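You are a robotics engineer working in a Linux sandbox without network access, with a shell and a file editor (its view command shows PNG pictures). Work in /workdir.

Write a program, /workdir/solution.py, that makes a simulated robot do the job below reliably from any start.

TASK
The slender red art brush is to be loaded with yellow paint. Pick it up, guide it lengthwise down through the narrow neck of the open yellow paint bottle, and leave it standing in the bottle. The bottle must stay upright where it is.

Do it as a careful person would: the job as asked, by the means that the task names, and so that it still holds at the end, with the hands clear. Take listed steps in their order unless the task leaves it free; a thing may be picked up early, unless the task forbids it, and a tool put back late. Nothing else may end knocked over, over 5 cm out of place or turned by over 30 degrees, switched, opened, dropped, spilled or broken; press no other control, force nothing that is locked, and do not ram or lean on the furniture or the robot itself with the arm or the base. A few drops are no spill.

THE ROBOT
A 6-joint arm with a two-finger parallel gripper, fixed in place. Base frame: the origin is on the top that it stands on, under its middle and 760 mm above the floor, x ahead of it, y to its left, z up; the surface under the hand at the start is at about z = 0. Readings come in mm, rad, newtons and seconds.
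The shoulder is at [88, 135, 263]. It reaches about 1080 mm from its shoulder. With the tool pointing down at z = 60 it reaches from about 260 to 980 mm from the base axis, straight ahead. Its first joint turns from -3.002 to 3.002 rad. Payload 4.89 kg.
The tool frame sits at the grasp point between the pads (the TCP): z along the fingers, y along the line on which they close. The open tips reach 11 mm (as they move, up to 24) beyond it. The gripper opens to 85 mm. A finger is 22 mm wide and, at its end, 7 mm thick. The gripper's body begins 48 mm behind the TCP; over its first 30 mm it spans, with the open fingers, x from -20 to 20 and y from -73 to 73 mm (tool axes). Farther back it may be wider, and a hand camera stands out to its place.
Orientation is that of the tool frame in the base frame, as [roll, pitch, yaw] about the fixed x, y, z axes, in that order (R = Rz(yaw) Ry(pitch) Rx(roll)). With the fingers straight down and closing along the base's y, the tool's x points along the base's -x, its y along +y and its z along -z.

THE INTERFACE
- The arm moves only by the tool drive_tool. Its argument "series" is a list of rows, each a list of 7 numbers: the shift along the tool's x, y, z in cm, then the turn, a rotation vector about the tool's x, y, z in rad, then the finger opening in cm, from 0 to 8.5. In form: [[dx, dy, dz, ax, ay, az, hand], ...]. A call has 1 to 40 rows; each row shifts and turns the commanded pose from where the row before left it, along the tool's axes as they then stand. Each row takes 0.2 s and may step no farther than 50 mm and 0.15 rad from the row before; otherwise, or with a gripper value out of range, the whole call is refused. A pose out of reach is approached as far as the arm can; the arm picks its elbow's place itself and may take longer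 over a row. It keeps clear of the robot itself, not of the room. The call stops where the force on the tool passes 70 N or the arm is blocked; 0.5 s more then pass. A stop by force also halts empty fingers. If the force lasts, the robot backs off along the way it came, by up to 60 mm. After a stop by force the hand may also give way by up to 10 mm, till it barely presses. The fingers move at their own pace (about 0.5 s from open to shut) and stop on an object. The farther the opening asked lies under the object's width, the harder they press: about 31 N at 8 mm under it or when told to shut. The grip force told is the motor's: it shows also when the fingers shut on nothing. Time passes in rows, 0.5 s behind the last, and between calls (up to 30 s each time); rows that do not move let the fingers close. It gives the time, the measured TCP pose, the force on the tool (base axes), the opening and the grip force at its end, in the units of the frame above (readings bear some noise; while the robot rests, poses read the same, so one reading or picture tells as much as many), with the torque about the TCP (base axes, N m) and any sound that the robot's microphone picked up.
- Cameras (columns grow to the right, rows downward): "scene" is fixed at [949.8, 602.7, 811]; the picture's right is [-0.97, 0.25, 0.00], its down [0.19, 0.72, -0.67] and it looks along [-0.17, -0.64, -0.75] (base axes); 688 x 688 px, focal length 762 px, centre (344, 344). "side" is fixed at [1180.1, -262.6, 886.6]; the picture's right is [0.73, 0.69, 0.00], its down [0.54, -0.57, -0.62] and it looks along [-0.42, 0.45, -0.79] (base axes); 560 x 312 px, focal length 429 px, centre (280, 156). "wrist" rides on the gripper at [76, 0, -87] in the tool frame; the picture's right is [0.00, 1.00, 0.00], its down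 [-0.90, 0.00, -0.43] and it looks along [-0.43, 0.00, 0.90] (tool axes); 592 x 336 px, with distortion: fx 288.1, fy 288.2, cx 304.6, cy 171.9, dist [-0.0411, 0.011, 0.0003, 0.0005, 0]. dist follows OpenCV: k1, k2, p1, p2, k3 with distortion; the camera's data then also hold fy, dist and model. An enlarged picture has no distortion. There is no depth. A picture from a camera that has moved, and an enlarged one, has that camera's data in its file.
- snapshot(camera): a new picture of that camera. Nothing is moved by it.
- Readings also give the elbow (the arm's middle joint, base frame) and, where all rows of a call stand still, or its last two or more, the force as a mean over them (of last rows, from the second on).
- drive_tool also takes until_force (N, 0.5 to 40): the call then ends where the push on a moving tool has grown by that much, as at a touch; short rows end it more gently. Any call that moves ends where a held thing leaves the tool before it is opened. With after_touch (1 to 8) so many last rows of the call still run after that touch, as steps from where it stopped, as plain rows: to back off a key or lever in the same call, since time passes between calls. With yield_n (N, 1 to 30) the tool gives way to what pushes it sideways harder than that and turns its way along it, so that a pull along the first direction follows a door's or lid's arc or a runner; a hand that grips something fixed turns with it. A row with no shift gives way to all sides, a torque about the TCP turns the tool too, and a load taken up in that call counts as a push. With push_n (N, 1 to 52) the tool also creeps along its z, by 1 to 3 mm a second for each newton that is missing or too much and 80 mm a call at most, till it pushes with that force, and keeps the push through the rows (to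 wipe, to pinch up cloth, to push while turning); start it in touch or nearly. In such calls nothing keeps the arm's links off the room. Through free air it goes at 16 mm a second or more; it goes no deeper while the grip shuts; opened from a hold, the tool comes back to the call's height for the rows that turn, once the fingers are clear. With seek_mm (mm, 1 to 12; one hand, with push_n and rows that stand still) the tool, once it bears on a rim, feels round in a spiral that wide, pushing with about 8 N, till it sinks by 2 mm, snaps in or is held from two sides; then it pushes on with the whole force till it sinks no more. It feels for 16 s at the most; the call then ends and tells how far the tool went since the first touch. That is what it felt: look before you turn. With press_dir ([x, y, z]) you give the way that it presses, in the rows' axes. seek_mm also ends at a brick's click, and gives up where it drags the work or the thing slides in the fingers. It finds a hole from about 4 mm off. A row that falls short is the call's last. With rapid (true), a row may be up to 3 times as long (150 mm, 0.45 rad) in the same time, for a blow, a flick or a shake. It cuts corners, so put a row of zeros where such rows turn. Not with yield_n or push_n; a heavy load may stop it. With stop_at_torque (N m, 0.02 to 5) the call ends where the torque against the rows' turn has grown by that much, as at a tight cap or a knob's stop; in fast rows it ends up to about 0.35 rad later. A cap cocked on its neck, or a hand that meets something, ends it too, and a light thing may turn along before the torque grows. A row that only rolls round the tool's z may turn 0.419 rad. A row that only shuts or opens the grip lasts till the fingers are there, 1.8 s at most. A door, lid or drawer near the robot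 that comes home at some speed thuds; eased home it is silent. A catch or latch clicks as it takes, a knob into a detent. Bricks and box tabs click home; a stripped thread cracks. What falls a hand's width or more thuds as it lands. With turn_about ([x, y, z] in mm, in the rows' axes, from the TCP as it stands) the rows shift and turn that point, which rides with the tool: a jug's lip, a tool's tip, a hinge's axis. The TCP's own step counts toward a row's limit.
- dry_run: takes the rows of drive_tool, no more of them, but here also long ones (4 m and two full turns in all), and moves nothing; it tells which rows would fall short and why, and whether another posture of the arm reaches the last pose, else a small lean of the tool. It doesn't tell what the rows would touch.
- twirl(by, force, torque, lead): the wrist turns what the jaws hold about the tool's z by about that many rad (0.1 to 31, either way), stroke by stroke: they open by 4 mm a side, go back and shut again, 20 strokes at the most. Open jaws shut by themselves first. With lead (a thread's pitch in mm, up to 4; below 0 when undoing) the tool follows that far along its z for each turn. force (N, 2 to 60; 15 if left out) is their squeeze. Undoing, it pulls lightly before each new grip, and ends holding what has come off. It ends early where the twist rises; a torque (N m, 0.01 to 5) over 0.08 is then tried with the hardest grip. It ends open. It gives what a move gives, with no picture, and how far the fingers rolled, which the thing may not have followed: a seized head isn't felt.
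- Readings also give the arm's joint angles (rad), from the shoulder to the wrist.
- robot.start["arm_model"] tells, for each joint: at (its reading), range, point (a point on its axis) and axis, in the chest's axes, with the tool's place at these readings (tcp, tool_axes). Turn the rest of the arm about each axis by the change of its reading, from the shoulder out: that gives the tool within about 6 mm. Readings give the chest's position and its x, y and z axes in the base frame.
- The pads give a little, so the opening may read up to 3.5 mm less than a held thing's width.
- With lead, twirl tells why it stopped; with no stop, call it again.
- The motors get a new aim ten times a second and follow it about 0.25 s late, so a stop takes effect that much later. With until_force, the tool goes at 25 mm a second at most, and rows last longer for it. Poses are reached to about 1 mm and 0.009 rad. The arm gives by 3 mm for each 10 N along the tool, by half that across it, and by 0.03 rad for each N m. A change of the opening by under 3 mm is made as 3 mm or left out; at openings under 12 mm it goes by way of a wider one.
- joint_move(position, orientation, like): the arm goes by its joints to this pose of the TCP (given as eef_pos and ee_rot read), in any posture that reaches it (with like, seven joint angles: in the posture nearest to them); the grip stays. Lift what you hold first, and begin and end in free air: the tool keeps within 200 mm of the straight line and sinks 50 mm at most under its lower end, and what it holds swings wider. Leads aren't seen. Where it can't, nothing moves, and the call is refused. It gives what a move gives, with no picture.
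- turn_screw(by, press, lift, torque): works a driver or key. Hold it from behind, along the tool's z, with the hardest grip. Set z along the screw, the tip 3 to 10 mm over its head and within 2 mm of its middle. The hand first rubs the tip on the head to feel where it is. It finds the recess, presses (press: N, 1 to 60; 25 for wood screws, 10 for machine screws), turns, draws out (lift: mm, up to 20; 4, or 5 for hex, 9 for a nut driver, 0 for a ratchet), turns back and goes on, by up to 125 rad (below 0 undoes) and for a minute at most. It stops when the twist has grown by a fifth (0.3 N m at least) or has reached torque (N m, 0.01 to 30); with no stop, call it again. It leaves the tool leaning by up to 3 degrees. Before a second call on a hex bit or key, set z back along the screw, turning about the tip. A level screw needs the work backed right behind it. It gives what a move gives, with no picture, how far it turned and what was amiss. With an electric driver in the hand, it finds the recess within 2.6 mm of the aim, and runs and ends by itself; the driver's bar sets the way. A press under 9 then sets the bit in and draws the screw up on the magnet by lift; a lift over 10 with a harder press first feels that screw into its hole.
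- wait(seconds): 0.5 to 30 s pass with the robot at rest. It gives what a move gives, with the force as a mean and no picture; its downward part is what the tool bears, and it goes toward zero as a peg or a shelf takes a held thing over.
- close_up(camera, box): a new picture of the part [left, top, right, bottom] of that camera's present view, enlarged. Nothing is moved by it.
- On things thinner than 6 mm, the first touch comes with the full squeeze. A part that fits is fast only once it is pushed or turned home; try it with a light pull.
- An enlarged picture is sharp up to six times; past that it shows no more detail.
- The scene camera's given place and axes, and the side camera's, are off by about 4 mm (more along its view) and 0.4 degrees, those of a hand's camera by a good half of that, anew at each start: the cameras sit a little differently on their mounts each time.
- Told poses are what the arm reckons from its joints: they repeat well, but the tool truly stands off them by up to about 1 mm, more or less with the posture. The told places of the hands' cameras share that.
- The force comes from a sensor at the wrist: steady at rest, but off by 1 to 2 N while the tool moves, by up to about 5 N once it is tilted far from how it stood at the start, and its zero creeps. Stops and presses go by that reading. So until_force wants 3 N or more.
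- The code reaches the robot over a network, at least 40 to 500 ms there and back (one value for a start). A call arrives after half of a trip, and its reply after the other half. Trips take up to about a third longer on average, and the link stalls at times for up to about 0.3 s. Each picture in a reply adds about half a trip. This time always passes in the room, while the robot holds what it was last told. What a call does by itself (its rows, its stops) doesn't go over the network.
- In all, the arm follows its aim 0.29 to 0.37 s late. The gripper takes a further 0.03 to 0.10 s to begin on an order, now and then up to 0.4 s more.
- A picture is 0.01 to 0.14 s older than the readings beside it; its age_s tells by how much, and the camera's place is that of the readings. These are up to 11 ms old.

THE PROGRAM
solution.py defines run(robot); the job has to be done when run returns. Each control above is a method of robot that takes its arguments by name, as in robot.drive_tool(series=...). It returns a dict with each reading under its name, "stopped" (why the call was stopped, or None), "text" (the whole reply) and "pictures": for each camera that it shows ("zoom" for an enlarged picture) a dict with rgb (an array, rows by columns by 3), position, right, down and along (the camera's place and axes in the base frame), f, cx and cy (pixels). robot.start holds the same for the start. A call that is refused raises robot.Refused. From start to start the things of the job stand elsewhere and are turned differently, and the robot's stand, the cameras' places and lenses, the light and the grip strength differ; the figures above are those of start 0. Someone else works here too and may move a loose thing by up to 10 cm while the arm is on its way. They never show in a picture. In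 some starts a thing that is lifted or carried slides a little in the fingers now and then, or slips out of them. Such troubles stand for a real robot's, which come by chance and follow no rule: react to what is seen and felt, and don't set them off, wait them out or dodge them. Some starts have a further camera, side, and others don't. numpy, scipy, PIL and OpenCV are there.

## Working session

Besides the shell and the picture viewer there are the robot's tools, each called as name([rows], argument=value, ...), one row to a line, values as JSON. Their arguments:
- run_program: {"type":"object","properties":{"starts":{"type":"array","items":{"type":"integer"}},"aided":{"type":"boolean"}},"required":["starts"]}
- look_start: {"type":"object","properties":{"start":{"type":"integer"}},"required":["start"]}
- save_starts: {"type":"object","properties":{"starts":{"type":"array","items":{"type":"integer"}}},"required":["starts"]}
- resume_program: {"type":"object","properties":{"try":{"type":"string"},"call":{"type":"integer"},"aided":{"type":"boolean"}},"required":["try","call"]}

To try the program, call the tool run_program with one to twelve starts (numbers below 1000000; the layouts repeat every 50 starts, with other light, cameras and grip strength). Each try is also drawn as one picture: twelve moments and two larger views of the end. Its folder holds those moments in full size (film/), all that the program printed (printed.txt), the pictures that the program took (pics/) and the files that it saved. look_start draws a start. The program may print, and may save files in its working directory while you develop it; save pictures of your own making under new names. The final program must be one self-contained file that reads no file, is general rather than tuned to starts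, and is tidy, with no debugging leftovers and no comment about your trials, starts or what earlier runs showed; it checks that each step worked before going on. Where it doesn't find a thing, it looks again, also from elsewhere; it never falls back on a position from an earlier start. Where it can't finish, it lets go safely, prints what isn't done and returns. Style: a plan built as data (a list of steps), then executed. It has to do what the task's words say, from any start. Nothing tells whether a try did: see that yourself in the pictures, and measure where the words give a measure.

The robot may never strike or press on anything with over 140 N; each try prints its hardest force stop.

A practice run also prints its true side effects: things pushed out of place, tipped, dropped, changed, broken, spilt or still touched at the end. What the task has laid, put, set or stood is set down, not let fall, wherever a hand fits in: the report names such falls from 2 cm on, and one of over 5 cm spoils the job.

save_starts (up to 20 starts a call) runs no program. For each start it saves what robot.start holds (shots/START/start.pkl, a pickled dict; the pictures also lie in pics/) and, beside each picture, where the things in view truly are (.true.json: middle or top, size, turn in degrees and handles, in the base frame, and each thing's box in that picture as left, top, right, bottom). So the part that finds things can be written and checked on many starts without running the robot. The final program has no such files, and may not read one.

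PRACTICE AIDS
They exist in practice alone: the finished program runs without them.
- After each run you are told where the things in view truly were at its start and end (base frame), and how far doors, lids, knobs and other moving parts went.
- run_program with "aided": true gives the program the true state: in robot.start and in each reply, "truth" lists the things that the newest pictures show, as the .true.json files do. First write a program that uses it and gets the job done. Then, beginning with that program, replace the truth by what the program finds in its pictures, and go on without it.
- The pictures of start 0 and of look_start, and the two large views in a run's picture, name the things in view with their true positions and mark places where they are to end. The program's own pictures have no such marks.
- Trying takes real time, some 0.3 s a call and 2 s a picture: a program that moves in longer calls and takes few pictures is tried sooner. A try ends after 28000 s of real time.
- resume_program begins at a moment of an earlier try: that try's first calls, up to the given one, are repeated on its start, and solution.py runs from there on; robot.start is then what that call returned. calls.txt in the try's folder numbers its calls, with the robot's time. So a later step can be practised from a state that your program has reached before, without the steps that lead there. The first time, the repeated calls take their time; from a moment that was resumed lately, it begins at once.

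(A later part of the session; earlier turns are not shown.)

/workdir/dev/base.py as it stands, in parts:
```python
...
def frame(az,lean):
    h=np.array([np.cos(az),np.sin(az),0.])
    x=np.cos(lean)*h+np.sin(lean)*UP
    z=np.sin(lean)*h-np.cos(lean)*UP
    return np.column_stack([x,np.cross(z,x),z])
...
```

View /workdir/pics/a.png

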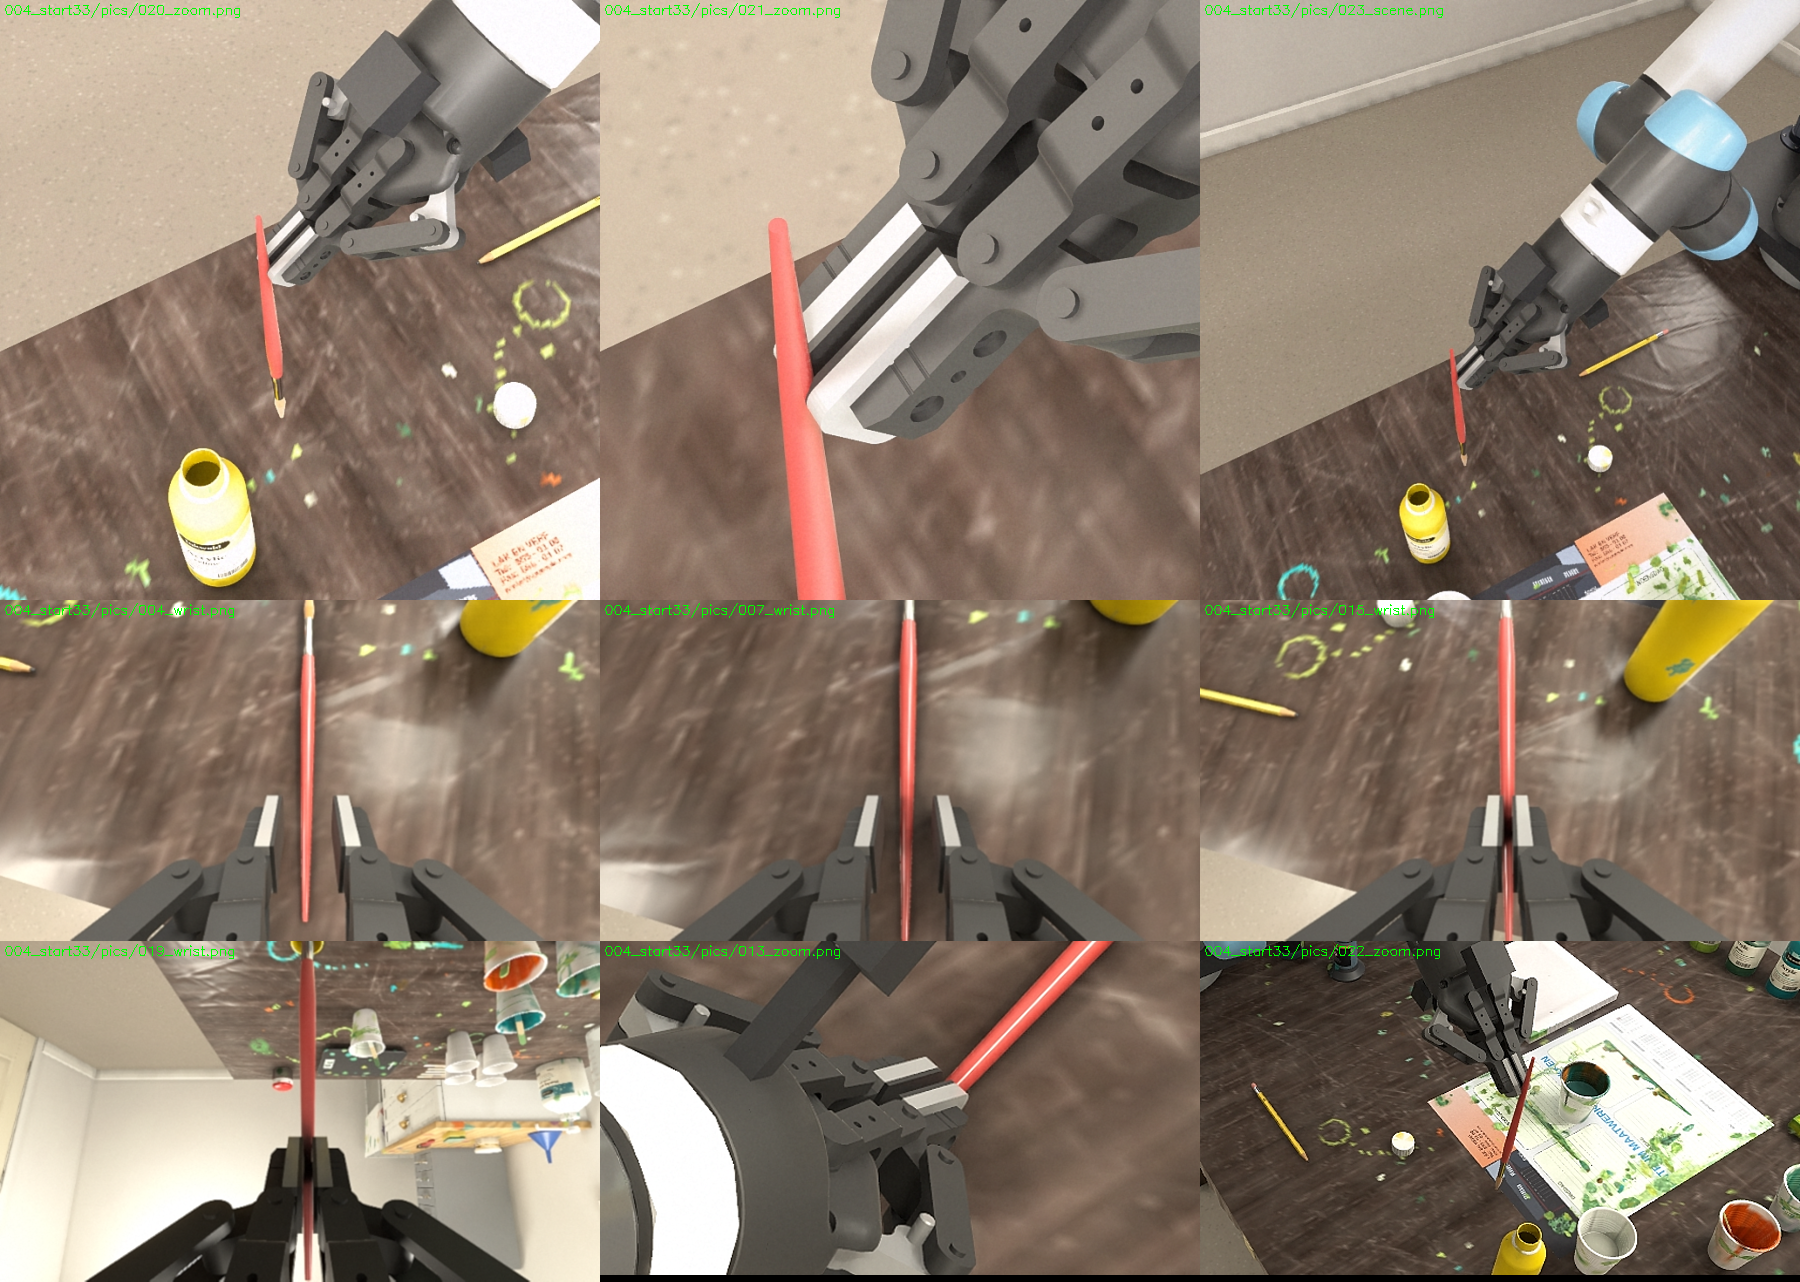

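```bash
cd /workdir; mkdir -p src; cat > src/a_head.py <<'E'
"""Stand the red art brush, bristles down, in the open yellow paint bottle.

The brush is pinched near the end of its handle with the hand leaning, so that it can be hung
upright and lowered until the bristles touch the bottom.  A brush that lies badly for that grip
is first laid down afresh.  Lengths are in mm and angles in rad, in the base frame.
"""
from collections import namedtuple
from itertools import product

import cv2
import numpy as np
from scipy import ndimage, optimize
from scipy.spatial.transform import Rotation

EX, EY, UP = np.eye(3)
DEG = np.pi / 180

# The brush.  A station is a distance from the end of the handle.
BRUSH_LENGTH = 225.0
HANDLE_LENGTH = 168.0
HANDLE_WIDTHS = ([0, 48, 138, HANDLE_LENGTH], [3.2, 6.0, 9.2, 6.8])
BRUSH_REST_HEIGHT = 4.7
BALANCE_STATION = 125.0
DIP_STATION = 48.0

# The bottle.
RIM_HEIGHT = 153.0
MOUTH_RADIUS = 12.0
BOTTLE_RADII = ([0, 108, 122, 133, 135, RIM_HEIGHT], [26, 26, 22, 16, 13.4, 13.4])
BOTTLE_FLOOR = 6.0

# The fingers.
TIP_REACH = 24.2
PAD_HALF_WIDTH = 11.0

Brush = namedtuple("Brush", "butt along")


class StepFailed(Exception):
    """A step found that it has not worked."""


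def unit(v):
    return v / np.linalg.norm(v, axis=-1, keepdims=True)


def heading(azimuth):
    azimuth = np.asarray(azimuth, float)
    return np.stack([np.cos(azimuth), np.sin(azimuth), np.zeros_like(azimuth)], -1)


def azimuth_of(v):
    return np.arctan2(v[..., 1], v[..., 0])


def dot(a, b):
    return np.sum(a * b, -1)


def length(v):
    return np.linalg.norm(v, axis=-1)


def combinations(*values):
    """One array for each argument; together they run through all combinations."""
    return [v.ravel() for v in np.meshgrid(*values, indexing="ij")]

E
cat > src/b_see.py <<'E'

# ---------------------------------------------------------------- pictures

class View:
    """One picture, with the place and the lens of its camera."""

    def __init__(self, camera, picture):
        self.camera = camera
        self.rgb = np.asarray(picture["rgb"], np.float32)
        self.eye = np.asarray(picture["position"], float)
        self.axes = np.array([picture[k] for k in ("right", "down", "along")], float)
        self.focal = np.array([picture["f"], picture.get("fy") or picture["f"]], float)
        self.centre = np.array([picture["cx"], picture["cy"]], float)
        self.dist = picture.get("dist")
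        self.size = np.array(self.rgb.shape[1::-1])

    def project(self, points):
        """Pixel coordinates of points, and whether they lie in the picture."""
        local = (np.asarray(points, float) - self.eye) @ self.axes.T
        depth = np.maximum(local[..., 2], 1.0)
        x, y = local[..., 0] / depth, local[..., 1] / depth
        if self.dist is not None:
            k1, k2, p1, p2, k3 = self.dist[:5]
            r2 = np.minimum(x * x + y * y, 3.0)
            gain = 1 + r2 * (k1 + r2 * (k2 + r2 * k3))
            x, y = (x * gain + 2 * p1 * x * y + p2 * (r2 + 2 * x * x),
                    y * gain + 2 * p2 * x * y + p1 * (r2 + 2 * y * y))
        pixel = np.stack([x, y], -1) * self.focal + self.centre
        inside = (local[..., 2] > 20) & np.all((pixel > 1) & (pixel < self.size - 1), -1)
        return pixel, inside

    def sample(self, image, points):
        """Values of an image-sized map at points (0 outside), and which lie in the picture."""
        pixel, inside = self.project(points)
        rows_columns = np.moveaxis(pixel[..., ::-1] - 0.5, -1, 0)
        return ndimage.map_coordinates(image, rows_columns, order=1) * inside, inside

    def channels(self):
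        return np.moveaxis(self.rgb, -1, 0)

    def redness(self):
        r, g, b = self.channels()
        red = np.minimum(r - g, r - 2 * g + b) / (r + g + b + 40)
        return np.clip(red / 0.22, 0, 1)

    def yellowness(self):
        r, g, b = self.channels()
        top = np.maximum(r, g) + 20
        strong = np.clip(((np.minimum(r, g) - b) / top - 0.25) / 0.15, 0, 1)
        not_green = np.clip(((r - g) / top + 0.07) / 0.05, 0, 1)
        not_orange = np.clip((0.32 - (r - g) / top) / 0.07, 0, 1)
        return strong * not_green * not_orange

    def brightness(self):
        return self.rgb.mean(-1)


def plane_grid(middle, u, v, half_u, half_v, step):
    """Points of a rectangle, as an array of rows (along v) by columns (along u)."""
    a = np.arange(-half_u, half_u + step / 2, step)
    b = np.arange(-half_v, half_v + step / 2, step)
    return middle + a[None, :, None] * u + b[:, None, None] * v


# ---------------------------------------------------------------- the bottle in a picture

def spot_bottle(view, middle, half):
    """Rough place of the mouth from the bottle's yellow outline, and the match (0 to 1)."""
    yellow = view.yellowness()
    heights = np.array([4, 20, 45, 70, 88, 98, 108, 118, 127, 143, 150])
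    radii = np.interp(heights, *BOTTLE_RADII)
    weights = np.where(heights > 80, 1.0, 0.5)
    for half, step in ((half, 10.0), (14.0, 2.0)):
        feet = plane_grid(middle * [1, 1, 0], EX, EY, half, half, step).reshape(-1, 3)
        across = unit(np.cross(UP, feet - view.eye))[:, None]
        axis = feet[:, None] + heights[:, None] * UP

        def band(offsets):
            sides = [view.sample(yellow, axis + s * offsets[:, None] * across)[0] for s in (-1, 1)]
            return np.mean(sides, 0) @ weights / weights.sum()

        match = (band(0.3 * radii) + band(0.8 * radii)) / 2 - band(radii + 10)
        beyond = unit((feet - view.eye) * [1, 1, 0]) * 26 + feet + RIM_HEIGHT * UP
        match -= 0.25 * view.sample(yellow, beyond)[0]
        middle = feet[np.argmax(match)]
    return middle + RIM_HEIGHT * UP, match.max()


def fit_mouth(view, guess, half):
    """The middle of the bright rim round the darker opening, or None."""
    light = np.log(ndimage.gaussian_filter(view.rgb[..., :2].mean(-1), 0.7) + 10)
    yellow = view.yellowness()
    spokes = heading(np.linspace(0, 2 * np.pi, 48, endpoint=False))
    middle = guess * [1, 1, 0] + RIM_HEIGHT * UP
    for half, step in ((half, 0.7), (1.0, 0.1)):
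        places = plane_grid(middle, EX, EY, half, half, step).reshape(-1, 1, 3)
        inner = places + (MOUTH_RADIUS - 1.0) * spokes
        rim = places + (MOUTH_RADIUS + 0.6) * spokes
        (dark, seen_dark), (bright, seen_bright) = view.sample(light, inner), view.sample(light, rim)
        edge = np.tanh((bright - dark) / 0.2) * seen_dark * seen_bright
        match = np.mean(edge * (0.3 + 0.7 * view.sample(yellow, inner)[0]), 1)
        middle = places[np.argmax(match), 0]
    return middle if match.max() > MOUTH_MATCH else None


MOUTH_MATCH = 0.3


# ---------------------------------------------------------------- the brush in a picture

Trace = namedtuple("Trace", "brush match seen ferrule")


def handle_mask(station, offset):
    """How far the red handle covers points given along and across its axis (0 to 1)."""
    half_width = np.interp(station, *HANDLE_WIDTHS) / 2
    ends = np.minimum(station, HANDLE_LENGTH - station)
    return np.clip(half_width - np.abs(offset) + 0.5, 0, 1) * np.clip(ends + 0.5, 0, 1)


def red_streaks(view, red, middle, u, v, half_u, half_v, angles):
    """The likeliest places and directions of a thin red streak within a plane."""
    step = 2.0
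    grid = plane_grid(middle, u, v, half_u, half_v, step)
    flat = view.sample(red, grid)[0].astype(np.float32)
    disk = cv2.getStructuringElement(cv2.MORPH_ELLIPSE, (11, 11))
    thin = np.minimum(cv2.morphologyEx(flat, cv2.MORPH_TOPHAT, disk), 0.5)
    b, a = np.mgrid[-38:39, -38:39] * step
    best, best_angle = np.full(flat.shape, -1.0), np.zeros(flat.shape)
    for angle in angles:
        along = np.abs(a * np.cos(angle) + b * np.sin(angle)) < 75
        off = np.abs(b * np.cos(angle) - a * np.sin(angle))
        core, flank = along & (off < 3), along & (off > 8) & (off < 14)
        kernel = (core / core.sum() - flank / flank.sum()).astype(np.float32)
        response = cv2.filter2D(thin, -1, kernel, borderType=cv2.BORDER_CONSTANT)
        best_angle[response > best] = angle
        best = np.maximum(best, response)
    streaks = []
    for _ in range(3):
        at = np.unravel_index(np.argmax(best), best.shape)
        if best[at] > 0.04:
            streaks.append((grid[at], np.cos(best_angle[at]) * u + np.sin(best_angle[at]) * v))
        best[length(grid - grid[at]) < 70] = -1
    return streaks


def trace_handle(view, red, middle, along, normal):
    """Fit the tapered handle to a red streak that runs through middle in the way of along."""
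    stations, offsets = np.arange(-170.0, 171.0), np.arange(-10, 10.1, 0.5)
    for _ in range(3):
        across = np.cross(normal, along)
        strip, seen = view.sample(red, plane_grid(middle, along, across, 170, 10, 0.5)[:, ::2])
        seen = seen.all(0)
        flanks = np.maximum(strip[:4].mean(0), strip[-4:].mean(0))
        strip = np.maximum(strip - flanks, 0) * seen
        level = np.percentile(strip.max(0), 85)
        if level < 0.12:
            return None
        strip = np.clip(strip / level, 0, 1)
        body = np.maximum(strip - 0.3, 0)
        on = ndimage.binary_opening(body.sum(0) > 1.5, np.ones(7))
        if on.sum() < 35:
            return None
        centres = (offsets @ body)[on] / body.sum(0)[on]
        weights = np.ones(on.sum())
        for _ in range(6):
            slope, shift = np.polyfit(stations[on], centres, 1, w=weights)
            weights = 1 / np.hypot(1, (centres - shift - slope * stations[on]) / 0.4)
        middle, along = middle + shift * across, unit(along + slope * across)

    butts = np.arange(-170.0, 3.0)
    model = handle_mask(stations - butts[:, None, None], offsets[:, None]) * seen
    overlap = np.einsum("kij,ij->k", model, strip)
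    norms = np.sqrt(np.sum(model ** 2, (1, 2)) * np.sum(strip ** 2)) + 1e-6
    best = np.argmax(overlap / norms)
    station = stations - butts[best]
    shown = station[on & (station > 0) & (station < HANDLE_LENGTH)]
    if len(shown) < 35:
        return None

    core = strip[np.abs(offsets) <= 2.5].mean(0)
    drop = np.convolve(core, np.r_[-np.ones(4), 0, np.ones(4)] / 4, "same")
    drop *= (np.abs(station - HANDLE_LENGTH) < 15) & ndimage.binary_erosion(seen, np.ones(9))
    ferrule = middle + stations[np.argmax(drop)] * along if drop.max() > 0.45 else None
    brush = Brush(middle + butts[best] * along, along)
    return Trace(brush, overlap[best] / norms[best], (shown[0], shown[-1]), ferrule)


def find_lying_brush(view, middle, half):
    """The best trace of the brush lying on the table round middle, or None."""
    red = view.redness()
    middle = middle * [1, 1, 0] + BRUSH_REST_HEIGHT * UP
    streaks = red_streaks(view, red, middle, EX, EY, half, half, np.arange(0, 180, 3) * DEG)
    traces = [trace_handle(view, red, place, way * along, UP)
              for (place, along), way in product(streaks, (1, -1))]
    return max(filter(None, traces), key=lambda trace: trace.match, default=None)


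def find_upheld_brush(view, expected):
    """The trace of a brush that is off the table and roughly as expected, or None."""
    red = view.redness()
    middle = expected.butt + HANDLE_LENGTH / 2 * expected.along
    across = unit(np.cross(expected.along, middle - view.eye))
    normal = np.cross(expected.along, across)
    streaks = red_streaks(view, red, middle, expected.along, across, 130, 70,
                          np.arange(-42, 43, 3) * DEG)
    traces = [trace_handle(view, red, place, along, normal) for place, along in streaks]
    return max(filter(None, traces), key=lambda trace: trace.match, default=None)

E
cat > dev/t_see.py <<'E'
import pickle,json,glob,time,sys
exec(open('src/a_head.py').read()+open('src/b_see.py').read())
def truth(s):
    th={}
    for f in glob.glob(f'shots/{s}/pics/*.true.json'):
        for t in json.load(open(f))['things']: th[t['name']]=t
    return th
if __name__=='__main__':
  for s in range(35):
    d=pickle.load(open(f'shots/{s}/start.pkl','rb')); th=truth(s)
    B=np.array(th['art brush']['centre']); yaw=th['art brush']['yaw']; O=np.array(th['yellow paint bottle']['centre'])
    line='%2d'%s
    for c in ['scene','side','wrist']:
        v=View(c,d['pictures'][c]); t0=time.time()
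        m,sc=spot_bottle(v,np.array([700.,0,0]),600); t1=time.time()
        line+=' | %s O %4.0f %.2f'%(c[:2],length((m-O)[:2]),sc)
        tr=find_lying_brush(v,np.array([700.,0,0]),600); t2=time.time()
        if tr:
            c=tr.brush.butt+112.5*tr.brush.along
            line+=' B %4.0f %4.0f %.2f %3d'%(length((c-B)[:2]),(azimuth_of(tr.brush.along)/DEG-yaw+180)%360-180,tr.match,tr.seen[1]-tr.seen[0])
        else: line+=' B none'+' '*14
    print(line)
  print(t1-t0,t2-t1)
E
python3 dev/t_see.py
```

```text
 0 | sc O    6 0.83 B   14    1 0.84 161 | si O    6 0.88 B   53 -179 0.79 164 | wr O  458 0.25 B    3    0 0.89 151
 1 | sc O   11 0.81 B    5    0 0.92 153 | si O    4 0.96 B    4   -2 0.93 158 | wr O    7 0.98 B    4    0 0.85 160
 2 | sc O   13 0.93 B   54  180 0.89 164 | si O    8 0.86 B    1   -1 0.82 161 | wr O  251 0.05 B   46  179 0.81 166
 3 | sc O    6 0.83 B    7    0 0.90 166 | si O   16 0.92 B   11    2 0.89 116 | wr O   12 0.93 B   54 -179 0.84 162
 4 | sc O    3 0.86 B    4   -1 0.85 165 | si O   13 0.81 B   63 -180 0.83 166 | wr O    5 0.97 B   59  179 0.88 150
 5 | sc O   23 0.92 B   13   -2 0.88 163 | si O    5 0.95 B   57 -179 0.81 165 | wr O    3 0.82 B   63  179 0.84 157
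 6 | sc O   10 0.85 B   10    0 0.89 165 | si O    3 0.89 B   14   -1 0.89 155 | wr O    5 0.81 B   58  180 0.89 161
 7 | sc O    3 0.84 B    5   -0 0.90 159 | si O   15 0.89 B   62  179 0.82 166 | wr O    9 0.99 B   50  180 0.83 163
 8 | sc O   22 0.97 B   13    0 0.92 166 | si O   17 0.79 B   53 -178 0.84 163 | wr O  264 0.06 B none              
 9 | sc O    3 0.79 B    9   -0 0.82 163 | si O    5 0.84 B   58 -179 0.84 161 | wr O  641 0.20 B    9   -0 0.86 159
10 | sc O   19 0.87 B    8    0 0.93 154 | si O   12 0.90 B    7   -0 0.85 117 | wr O  265 0.20 B    5   -1 0.87 161
11 | sc O   18 0.84 B   14   -1 0.91 165 | si O    5 0.79 B   56 -180 0.84 162 | wr O   11 0.95 B    5    1 0.83 159
12 | sc O   11 0.93 B    8   -0 0.91 143 | si O   12 0.83 B   41  180 0.81 147 | wr O   11 0.80 B   32  177 0.78 132
13 | sc O    3 0.89 B    1    0 0.92 163 | si O    3 0.84 B    2   -1 0.78 161 | wr O    9 0.99 B   57 -180 0.84 166
14 | sc O    1 0.91 B    4    0 0.91 166 | si O    3 0.87 B   56 -180 0.90 159 | wr O    5 0.79 B   84    0 0.69  71
15 | sc O   10 0.79 B   69 -179 0.82 165 | si O    7 0.87 B    4   -0 0.87 162 | wr O  500 0.34 B  458  144 0.78  93
16 | sc O    2 0.87 B   60  178 0.80 163 | si O   16 0.93 B   60 -179 0.87 162 | wr O    8 0.82 B   64  180 0.82 125
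17 | sc O    5 0.95 B    5   -0 0.88 162 | si O    4 0.84 B    7    1 0.84 166 | wr O    2 0.78 B   57 -179 0.86 162
18 | sc O    2 0.88 B    8    0 0.93 166 | si O    9 0.88 B   55 -180 0.84 158 | wr O   18 0.91 B   74 -179 0.79 109
19 | sc O    5 0.94 B    7    1 0.87 162 | si O    5 0.80 B   55  180 0.70 105 | wr O    7 0.76 B   56 -179 0.82 165
20 | sc O   12 0.96 B    4    0 0.94 166 | si O   12 0.83 B    8    1 0.82 158 | wr O    7 0.91 B    4    0 0.84 159
21 | sc O    5 0.79 B    6    1 0.89 166 | si O    9 0.99 B   54 -179 0.82 159 | wr O    6 0.96 B none              
22 | sc O    8 0.88 B    5    0 0.94 158 | si O    6 0.92 B    1    0 0.82 166 | wr O   11 0.86 B    9    2 0.91 151
23 | sc O   16 0.96 B   43  178 0.86 161 | si O    2 0.86 B   63  178 0.80 137 | wr O    8 0.95 B    4   -1 0.84 161
24 | sc O    6 0.84 B   57 -179 0.83 163 | si O    8 0.90 B   57  180 0.78 166 | wr O  501 0.23 B  432 -152 0.57 130
25 | sc O   15 0.89 B    7   -0 0.92 162 | si O    1 0.95 B   65  180 0.84 166 | wr O    9 0.86 B    5    0 0.89 156
26 | sc O   20 0.89 B   48 -179 0.78 164 | si O   14 0.81 B   61 -180 0.88 157 | wr O   13 0.98 B  340 -178 0.78  96
27 | sc O    5 0.84 B    7   -0 0.90 161 | si O    5 0.87 B   20   -2 0.80 151 | wr O  738 0.19 B   65  180 0.83  89
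28 | sc O    2 0.89 B    5   -1 0.80 166 | si O    5 0.75 B   60  179 0.74 161 | wr O    8 0.98 B  301   18 0.77  96
29 | sc O    1 0.87 B    4   -1 0.87 166 | si O    7 0.70 B   63  179 0.90 159 | wr O   81 0.75 B   55  179 0.83 127
30 | sc O   10 0.97 B    6    0 0.88 166 | si O    3 0.77 B    5    0 0.86 158 | wr O   14 0.93 B   48 -180 0.80 154
31 | sc O    8 0.79 B   17    0 0.90 166 | si O    8 0.84 B    8   -0 0.75 158 | wr O  132 0.34 B   15 -179 0.78 117
32 | sc O   21 0.92 B   17    0 0.91 164 | si O   16 0.90 B   65  180 0.89 163 | wr O  554 0.19 B   51  179 0.81 166
33 | sc O   11 0.95 B    2   -0 0.87 159 | si O    8 0.90 B    5   -0 0.81 164 | wr O   18 0.98 B   58  179 0.83 162
34 | sc O    4 0.95 B   10   -0 0.88 160 | si O   10 0.76 B   55  179 0.77 166 | wr O    8 0.98 B   65 -180 0.65  74
0.10527777671813965 0.9038870334625244
```

```bash
cd /workdir; cat > dev/t2.py <<'E'
exec(open('dev/t_see.py').read().split("if __name__")[0])
rows=[]
for s,c in [(2,'scene'),(16,'scene'),(23,'scene'),(24,'scene'),(15,'scene'),(26,'scene'),(14,'side'),(29,'side'),(4,'wrist'),(6,'wrist'),(18,'scene'),(12,'scene')]:
    d=pickle.load(open(f'shots/{s}/start.pkl','rb')); th=truth(s)
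    B=np.array(th['art brush']['centre']); yaw=th['art brush']['yaw']*DEG
    v=View(c,d['pictures'][c]); g=plane_grid(B,heading(yaw),heading(yaw+np.pi/2),150,20,0.5)
    im=np.stack([v.sample(v.rgb[...,k],g)[0] for k in (2,1,0)],-1)
    r=v.sample(v.redness(),g)[0]*255
    rows.append(np.hstack([im,np.repeat(r[...,None],3,-1)]))
cv2.imwrite('pics/a.png',np.vstack(rows).astype(np.uint8))
E
python3 dev/t2.py
```

```text
(no output)
```

View /workdir/pics/a.png

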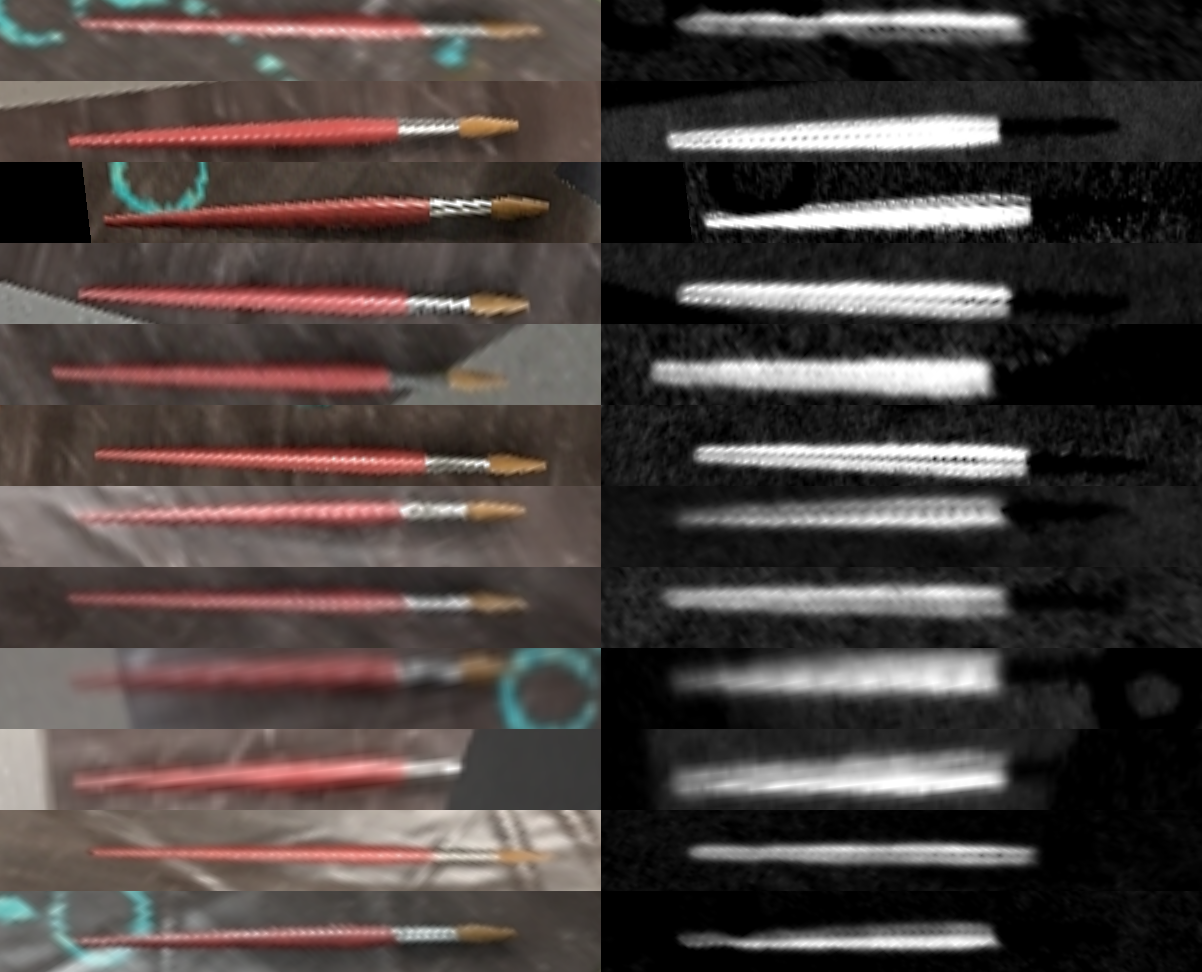

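```bash
cd /workdir; python3 - <<'E'
s=open('src/b_see.py').read()
s=s.replace('''        red = np.minimum(r - g, r - 2 * g + b) / (r + g + b + 40)
        return np.clip(red / 0.22, 0, 1)
''','''        return np.clip(np.minimum(r - g, r - 2 * g + b) / 120, 0, 1)

    def tanness(self):
        r, g, b = self.channels()
        return np.clip(np.minimum(1.5 * (r - g), g - b) / 30, 0, 1)
''')
s=s.replace("cv2.MORPH_TOPHAT, disk), 0.5)","cv2.MORPH_TOPHAT, disk), 0.35)")
s=s.replace("if best[at] > 0.04:","if best[at] > 0.03:")
s=s.replace('''    return max(filter(None, traces), key=lambda trace: trace.match, default=None)


def find_upheld''','''    tan = view.tanness()

    def with_bristles(trace):
        butt, along = trace.brush
        patch = view.sample(tan, plane_grid(butt + 207 * along, along, np.cross(UP, along), 9, 8, 1.0))[0]
        return trace.match + 0.3 * (patch[6:11].mean() - patch[[0, -1]].mean())

    return max((t for t in traces if t and t.match > HANDLE_MATCH), key=with_bristles, default=None)


def find_upheld''')
s=s.replace('''Trace = namedtuple("Trace", "brush match seen ferrule")
''','''Trace = namedtuple("Trace", "brush match seen ferrule")
HANDLE_MATCH = 0.6
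''')
open('src/b_see.py','w').write(s)
E
python3 dev/t_see.py | sed -e 's/O *[0-9]* [0-9.]*//g'
```

```text
 0 | sc  B   14    1 0.93 159 | si  B    2    1 0.92 165 | wr  B    4   -0 0.90 144
 1 | sc  B    5   -0 0.95 152 | si  B    1   -2 0.88 163 | wr  B    2   -0 0.90 153
 2 | sc  B    8    0 0.91 165 | si  B    0   -1 0.90 158 | wr  B   15   -1 0.89 166
 3 | sc  B    6    0 0.97 166 | si  B    5    2 0.85 158 | wr  B    2    2 0.91 161
 4 | sc  B    4   -1 0.94 166 | si  B    6   -0 0.91 166 | wr  B   10   -2 0.87 158
 5 | sc  B   12   -2 0.93 162 | si  B    5    1 0.90 165 | wr  B   13   -1 0.92 156
 6 | sc  B    9    0 0.97 165 | si  B   16   -2 0.87 156 | wr  B    4   -2 0.88 161
 7 | sc  B    4   -0 0.94 159 | si  B    7   -1 0.91 166 | wr  B    6    1 0.87 164
 8 | sc  B   12    0 0.97 165 | si  B    6    0 0.89 155 | wr  B none              
 9 | sc  B    7   -1 0.92 163 | si  B    7   -1 0.88 156 | wr  B    6   -0 0.93 160
10 | sc  B    9   -0 0.95 154 | si  B    3   -0 0.94 120 | wr  B    2   -2 0.87 158
11 | sc  B   13   -1 0.97 165 | si  B    2    1 0.92 165 | wr  B    4    1 0.91 159
12 | sc  B    8   -1 0.92 152 | si  B    3    1 0.87 147 | wr  B    7   -0 0.84 124
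13 | sc  B    2    1 0.96 162 | si  B    2   -0 0.89 161 | wr  B    3    0 0.91 166
14 | sc  B    5    0 0.97 166 | si  B    8   -1 0.90 157 | wr  B   84    0 0.68  69
15 | sc  B   13    1 0.89 166 | si  B    5   -0 0.91 160 | wr  B none              
16 | sc  B    8   -2 0.91 163 | si  B    8    1 0.89 158 | wr  B   10   -2 0.89 164
17 | sc  B    5   -0 0.96 162 | si  B    5    0 0.94 165 | wr  B    3    1 0.84 164
18 | sc  B   10    0 0.95 166 | si  B   11   -0 0.90 155 | wr  B   62   -1 0.80 112
19 | sc  B    7    1 0.95 162 | si  B   50   -1 0.82 109 | wr  B    2    1 0.90 166
20 | sc  B    4    0 0.98 166 | si  B    7    1 0.92 157 | wr  B    5   -0 0.91 157
21 | sc  B    6    0 0.96 166 | si  B    7    1 0.90 155 | wr  B none              
22 | sc  B    5    0 0.96 159 | si  B    1    1 0.91 165 | wr  B   11    2 0.86 162
23 | sc  B   10   -3 0.91 161 | si  B   29    0 0.86 139 | wr  B    3   -1 0.88 156
24 | sc  B    9    2 0.89 162 | si  B    2   -0 0.89 165 | wr  B none              
25 | sc  B    5   -1 0.96 164 | si  B   12    1 0.88 161 | wr  B    5   -0 0.92 154
26 | sc  B   11    2 0.90 163 | si  B    6   -1 0.89 164 | wr  B none              
27 | sc  B    6   -0 0.95 160 | si  B   11   -2 0.86 162 | wr  B   64  179 0.85  88
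28 | sc  B    5   -1 0.93 166 | si  B    6   -0 0.88 159 | wr  B none              
29 | sc  B    0   -1 0.95 166 | si  B    5    1 0.91 165 | wr  B   36   -2 0.84 123
30 | sc  B    7    0 0.96 166 | si  B    9   -2 0.88 157 | wr  B    5    1 0.89 152
31 | sc  B   16    0 0.95 165 | si  B    7   -0 0.90 157 | wr  B    4    1 0.82 115
32 | sc  B   16    0 0.96 161 | si  B    9    1 0.91 164 | wr  B   11   -0 0.90 166
33 | sc  B    2   -0 0.95 158 | si  B    3   -0 0.93 164 | wr  B    8   -2 0.89 161
34 | sc  B    9    0 0.92 161 | si  B    4   -1 0.88 166 | wr  B   63 -179 0.67  70
0.10294508934020996 0.9165120124816895
```

```bash
cd /workdir; cat > src/c_arm.py <<'E'

# ---------------------------------------------------------------- the arm

def tool_axes(azimuth, lean):
    """Tool axes with level jaws: x (the camera's side) toward azimuth, z leaning that way."""
    azimuth, lean = np.broadcast_arrays(azimuth, lean)
    h, c, s = heading(azimuth), np.cos(lean)[..., None], np.sin(lean)[..., None]
    x, z = c * h + s * UP, s * h - c * UP
    return np.stack([x, np.cross(z, x), z], -1)


def hand_balls(opening):
    """Balls (x, y, z, radius) in the tool frame that cover the hand; the fingers come first."""
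    y = opening / 2
    side = [(-5, y + 4, 18, 7), (5, y + 4, 18, 7), (0, y + 6, 2, 12), (0, y + 8, -16, 15),
            (0, 14 + 0.8 * y, -34, 20), (0, 32 + 0.45 * y, -50, 20), (0, 48 + 0.15 * y, -68, 18)]
    both = [(x, s * y, z, r) for x, y, z, r in side for s in (-1, 1)]
    body = [(0, 0, -75, 36), (0, 0, -110, 43), (0, 0, -150, 44), (0, 0, -195, 44),
            (-46, 0, -92, 28), (55, 0, -115, 16), (82, 0, -96, 27)]
    return np.array(both + body, float)


FINGER_BALLS = 8


class Arm:
    """Kinematics of the arm in the posture in which it starts: elbow up, wrist down."""

    def __init__(self, start):
        model = start["arm_model"]
        chest = np.array(start["chest position"], float)
        base, shoulder, _, elbow, wrist1, wrist2, wrist3 = np.array(model["point"], float)
        side = np.array(model["axis"][1], float)

        def span(a, b):
            return length(b - a - dot(b - a, side) * side)

        self.pivot = base + chest
        self.upper, self.fore = span(shoulder, elbow), span(elbow, wrist1)
        self.sideways = [dot(p - base, side) for p in (shoulder, wrist1, wrist2)]
        self.link = abs(dot(wrist3 - wrist2, np.array(model["axis"][5], float)))
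        self.tool = dot(np.array(model["tcp"], float) - wrist2, np.array(model["axis"][6], float))
        self.limits = np.delete(np.array(model["range"], float), 2, 0)

    def joints(self, position, axes):
        """Joint angles for poses, and the room (mm) left to the nearest bound of the reach."""
        x, z = axes[..., 0], axes[..., 2]
        wrist = position - self.tool * z - self.pivot
        radius = length(wrist[..., :2])
        pan = azimuth_of(wrist) - np.arcsin(np.minimum(self.sideways[2] / radius, 1))
        out, left = heading(pan), heading(pan + np.pi / 2)
        swivel = np.arccos(np.clip(dot(z, left), -1, 1))
        pitch = np.arctan2(-dot(z, out), -z[..., 2])
        link = np.cos(pitch)[..., None] * out - np.sin(pitch)[..., None] * UP
        ahead, above = dot(wrist - self.link * link, out), (wrist - self.link * link)[..., 2]
        far = np.hypot(ahead, above)
        cosine = (far ** 2 - self.upper ** 2 - self.fore ** 2) / (2 * self.upper * self.fore)
        bend = np.arccos(np.clip(cosine, -1, 1))
        lift = np.arctan2(ahead, above) - np.arctan2(self.fore * np.sin(bend),
                                                     self.upper + self.fore * np.cos(bend))
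        roll = np.arctan2(dot(x, np.cross(link, z)), -dot(x, link))
        angles = np.stack([pan, lift, bend, lift + bend - pitch, swivel, roll], -1)
        slack = np.minimum(angles - self.limits[:, 0], self.limits[:, 1] - angles)
        room = np.min([self.upper + self.fore - far, radius - self.sideways[2] - 40,
                       400 * slack.min(-1) - 10, 200 * (np.sin(swivel) - 0.3)], 0)
        return angles, room

    def skeleton(self, angles):
        """Tool position, tool axes and the points where the links meet."""
        pan, lift, bend, tilt, swivel, roll = (a[..., None] for a in np.moveaxis(angles, -1, 0))
        out, left = heading(pan[..., 0]), heading(pan[..., 0] + np.pi / 2)

        def ray(from_up):
            return np.sin(from_up) * out + np.cos(from_up) * UP

        elbow = self.pivot + self.upper * ray(lift)
        fore_end = elbow + self.fore * ray(lift + bend)
        link = ray(lift + bend - tilt + np.pi / 2)
        z = np.sin(swivel) * ray(lift + bend - tilt + np.pi) + np.cos(swivel) * left
        x = np.sin(roll) * np.cross(link, z) - np.cos(roll) * link
        upper_side, fore_side, wrist_side = (d * left for d in self.sideways)
        wrist = fore_end + wrist_side + self.link * link
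        points = dict(shoulder=self.pivot + upper_side, upper_end=elbow + upper_side,
                      elbow=elbow + fore_side, fore_end=fore_end + fore_side,
                      wrist2=fore_end + wrist_side, wrist=wrist, left=left, link=link)
        return wrist + self.tool * z, np.stack([x, np.cross(z, x), z], -1), points

    def balls(self, angles, opening):
        """Centres and radii of balls round the hand and the links, and how many are the hand's."""
        position, axes, at = self.skeleton(angles)
        hand = hand_balls(opening)
        centres = [position[..., None, :] + np.einsum("...ij,kj->...ki", axes, hand[:, :3])]
        radii = [hand[:, 3]]
        links = [(at["wrist"] + 25 * at["link"], at["wrist2"] - 25 * at["link"], 4, 48),
                 (at["wrist2"], at["fore_end"] - 15 * at["left"], 4, 48),
                 (at["fore_end"], at["elbow"], 8, 50),
                 (at["upper_end"], at["shoulder"], 7, 66)]
        for a, b, count, radius in links:
            centres.append(np.moveaxis(np.linspace(a, b, count), 0, -2))
            radii.append(np.full(count, radius))
        return np.concatenate(centres, -2), np.concatenate(radii), len(hand)

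E
cat > src/d_table.py <<'E'

# ---------------------------------------------------------------- the table and what stands on it

class Table:
    """The table's outline and the room taken by other things, carved from several pictures.

    Whatever is in line with bare table in some picture is free; the rest may be taken.
    """

    CELL = 8.0
    ORIGIN = np.array([100.0, -600.0, 4.0])
    SHAPE = (170, 165, 20)

    def __init__(self):
        self.points = self.ORIGIN + self.CELL * np.stack(np.indices(self.SHAPE), -1)
        self.free = np.zeros(self.SHAPE, bool)
        self.bare_votes = np.zeros(self.SHAPE[:2])
        self.votes = np.zeros(self.SHAPE[:2])
        self.inland = self.gap = None

    def add(self, view, on_table, balls):
        """Take in a picture; on_table are points on the table, balls cover the robot."""
        light = cv2.GaussianBlur(view.rgb.max(-1), (0, 0), 0.8)
        robot = np.zeros(light.shape, np.uint8)
        for centre, radius in zip(*balls):
            depth = dot(centre - view.eye, view.axes[2])
            if depth > radius:
                pixel = view.project(centre)[0]
                size = 1.15 * radius * view.focal[0] * length(centre - view.eye) / depth ** 2
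                cv2.circle(robot, [int(c) for c in np.clip(pixel, -1e4, 1e4)], int(size), 1, -1)
        shown = 1.0 - robot
        samples = view.sample(light, on_table)[0][view.sample(shown, on_table)[0] > 0.9]
        if len(samples) < 40:
            return
        bare = light < 1.4 * np.percentile(samples, 35) + 8
        bare |= cv2.dilate((view.redness() > 0.2).astype(np.uint8), np.ones((3, 3))) > 0
        scale = view.focal[0] / length(on_table.mean(0) - view.eye)
        speck = cv2.getStructuringElement(cv2.MORPH_ELLIPSE, (int(16 * scale) | 1,) * 2)
        things = cv2.morphologyEx((~bare).astype(np.uint8), cv2.MORPH_CLOSE, np.ones((3, 3)))
        things = cv2.morphologyEx(things, cv2.MORPH_OPEN, speck) | (view.yellowness() > 0.6)
        bare = shown * (1.0 - cv2.dilate(things, speck[::2, ::2]))
        ground = self.points[:, :, 0] * [1, 1, 0]
        self.free |= view.sample(bare, self.points)[0] > 0.9
        self.bare_votes += view.sample(bare, ground)[0] > 0.9
        self.votes += view.sample(shown, ground)[0] > 0.9

    def settle(self, mouth, brush):
        """Work out the distances to the table's edge and to things other than the bottle."""
        ground = self.points[:, :, 0] * [1, 1, 0]
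        bare = ndimage.binary_opening(self.bare_votes > 0.6 * self.votes, iterations=2)
        bare &= self.votes >= 2
        parts, count = ndimage.label(bare)
        outline = np.zeros(bare.shape, np.uint8)
        if count:
            largest = parts == 1 + np.argmax(np.bincount(parts.ravel())[1:])
            cv2.fillConvexPoly(outline, cv2.convexHull(cv2.findNonZero(largest.astype(np.uint8))), 1)
        self.inland = ndimage.distance_transform_edt(outline) * self.CELL
        taken = ~self.free & (self.inland > 20)[..., None] & (self.votes >= 2)[..., None]
        taken &= (length((ground - mouth)[..., :2]) > 48)[..., None]
        parts, _ = ndimage.label(taken)
        taken &= np.isin(parts, parts[:, :, 0])
        self.taken = taken
        self.gap = ndimage.distance_transform_edt(~taken) * self.CELL - self.CELL / 2

    def cells(self, points):
        return np.moveaxis((points - self.ORIGIN) / self.CELL, -1, 0)

    def to_edge(self, points):
        return ndimage.map_coordinates(self.inland, self.cells(points)[:2], order=1)

    def to_things(self, points):
        top = self.points[0, 0, -1, 2]
        gap = ndimage.map_coordinates(self.gap, self.cells(points), order=1, mode="nearest")
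        return np.hypot(gap, np.maximum(points[..., 2] - top, 0)) * np.sign(gap + 1e-6 + np.maximum(points[..., 2] - top, 0))


def to_bottle(points, mouth):
    """Distance of points from the bottle under mouth."""
    radius, height = length((points - mouth)[..., :2]), points[..., 2]
    body = np.hypot(np.maximum(radius - 26, 0), np.maximum(height - 128, 0))
    neck = np.hypot(np.maximum(radius - 16, 0), np.maximum(height - RIM_HEIGHT, 0))
    return np.minimum(body, neck)

E
cat > dev/t3.py <<'E'
exec(open('dev/t_see.py').read().split("if __name__")[0])
exec(open('src/c_arm.py').read()+open('src/d_table.py').read())
st=pickle.load(open('shots/20/start.pkl','rb')); arm=Arm(st); print(vars(arm))
def pose(r): return np.array(r['eef_pos']),Rotation.from_euler('xyz',r['ee_rot']).as_matrix()
tests=[([843.0, 66.6, 300.7],[-3.141, 0.0, -3.141],[-0.086, 0.731, 0.932, 1.663, 1.571, -0.086]),
([735.1, -97.7, 25.6],[-3.135, -0.703, 1.531],[-0.55, 0.904, 1.449, 1.955, 0.976, 0.934]),
([822.9, 68.0, 379.5],[-3.14, 0.867, 3.14],[-0.113, 0.391, 1.702, 2.958, 1.487, -0.073]),
([755.0, 115.6, 350.8],[3.141, 0.876, -3.138],[-0.037, 0.309, 1.916, 3.103, 1.539, -0.026])]
for p,e,q in tests:
    R=Rotation.from_euler('xyz',e).as_matrix(); a,room=arm.joints(np.array(p),R); P,Q,_=arm.skeleton(a)
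    print(np.round(a-q,3),round(room),np.abs(P-p).max(),np.abs(Q-R).max())
ims=[]
for run,f,q,o in [('004_start33','sc_all',tests[3][2],5),('004_start33','sc_vert',tests[3][2],5),('003_start20','sc_vert',tests[2][2],0)]:
    r=pickle.load(open(f'runs/{run}/{f}.pkl','rb')); p=list(r['pictures'].values())[0]; v=View('scene',p); im=p['rgb'][:,:,::-1].copy()
    c,rad,n=arm.balls(np.array(q),o)
    for ci,ri in zip(c,rad):
        px=v.project(ci)[0]; cv2.circle(im,[int(x) for x in px],int(ri*v.focal[0]/dot(ci-v.eye,v.axes[2])),(0,255,0),1)
    ims.append(cv2.resize(im,(640,640)))
cv2.imwrite('pics/a.png',np.hstack(ims))
E
python3 dev/t3.py
```

```text
{'pivot': array([ 60.1,   0. , 262.8]), 'upper': np.float64(425.06062938987463), 'fore': np.float64(391.9749333381144), 'sideways': [np.float64(137.9902), np.float64(6.949790000000007), np.float64(133.96274)], 'link': np.float64(99.99791999999997), 'tool': np.float64(241.99633999999998), 'limits': array([[-2.96706,  2.96706],
       [-1.65806,  1.95477],
       [ 0.03491,  2.86234],
       [-1.15192,  4.76475],
       [-2.96706,  2.96706],
       [-3.05433,  3.05433]])}
[-0.     0.001  0.     0.001  0.    -0.001] 87 5.684341886080802e-14 2.0922899643307374e-16
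[-0.     0.001 -0.    -0.001 -0.001  0.   ] 106 1.4921397450962104e-13 2.3592239273284576e-16
[-0.001  0.    -0.    -0.001 -0.     0.   ] 139 1.1368683772161603e-13 3.3306690738754696e-16
[-0.001  0.     0.    -0.002 -0.001 -0.001] 140 4.263256414560601e-14 4.440892098500626e-16
```

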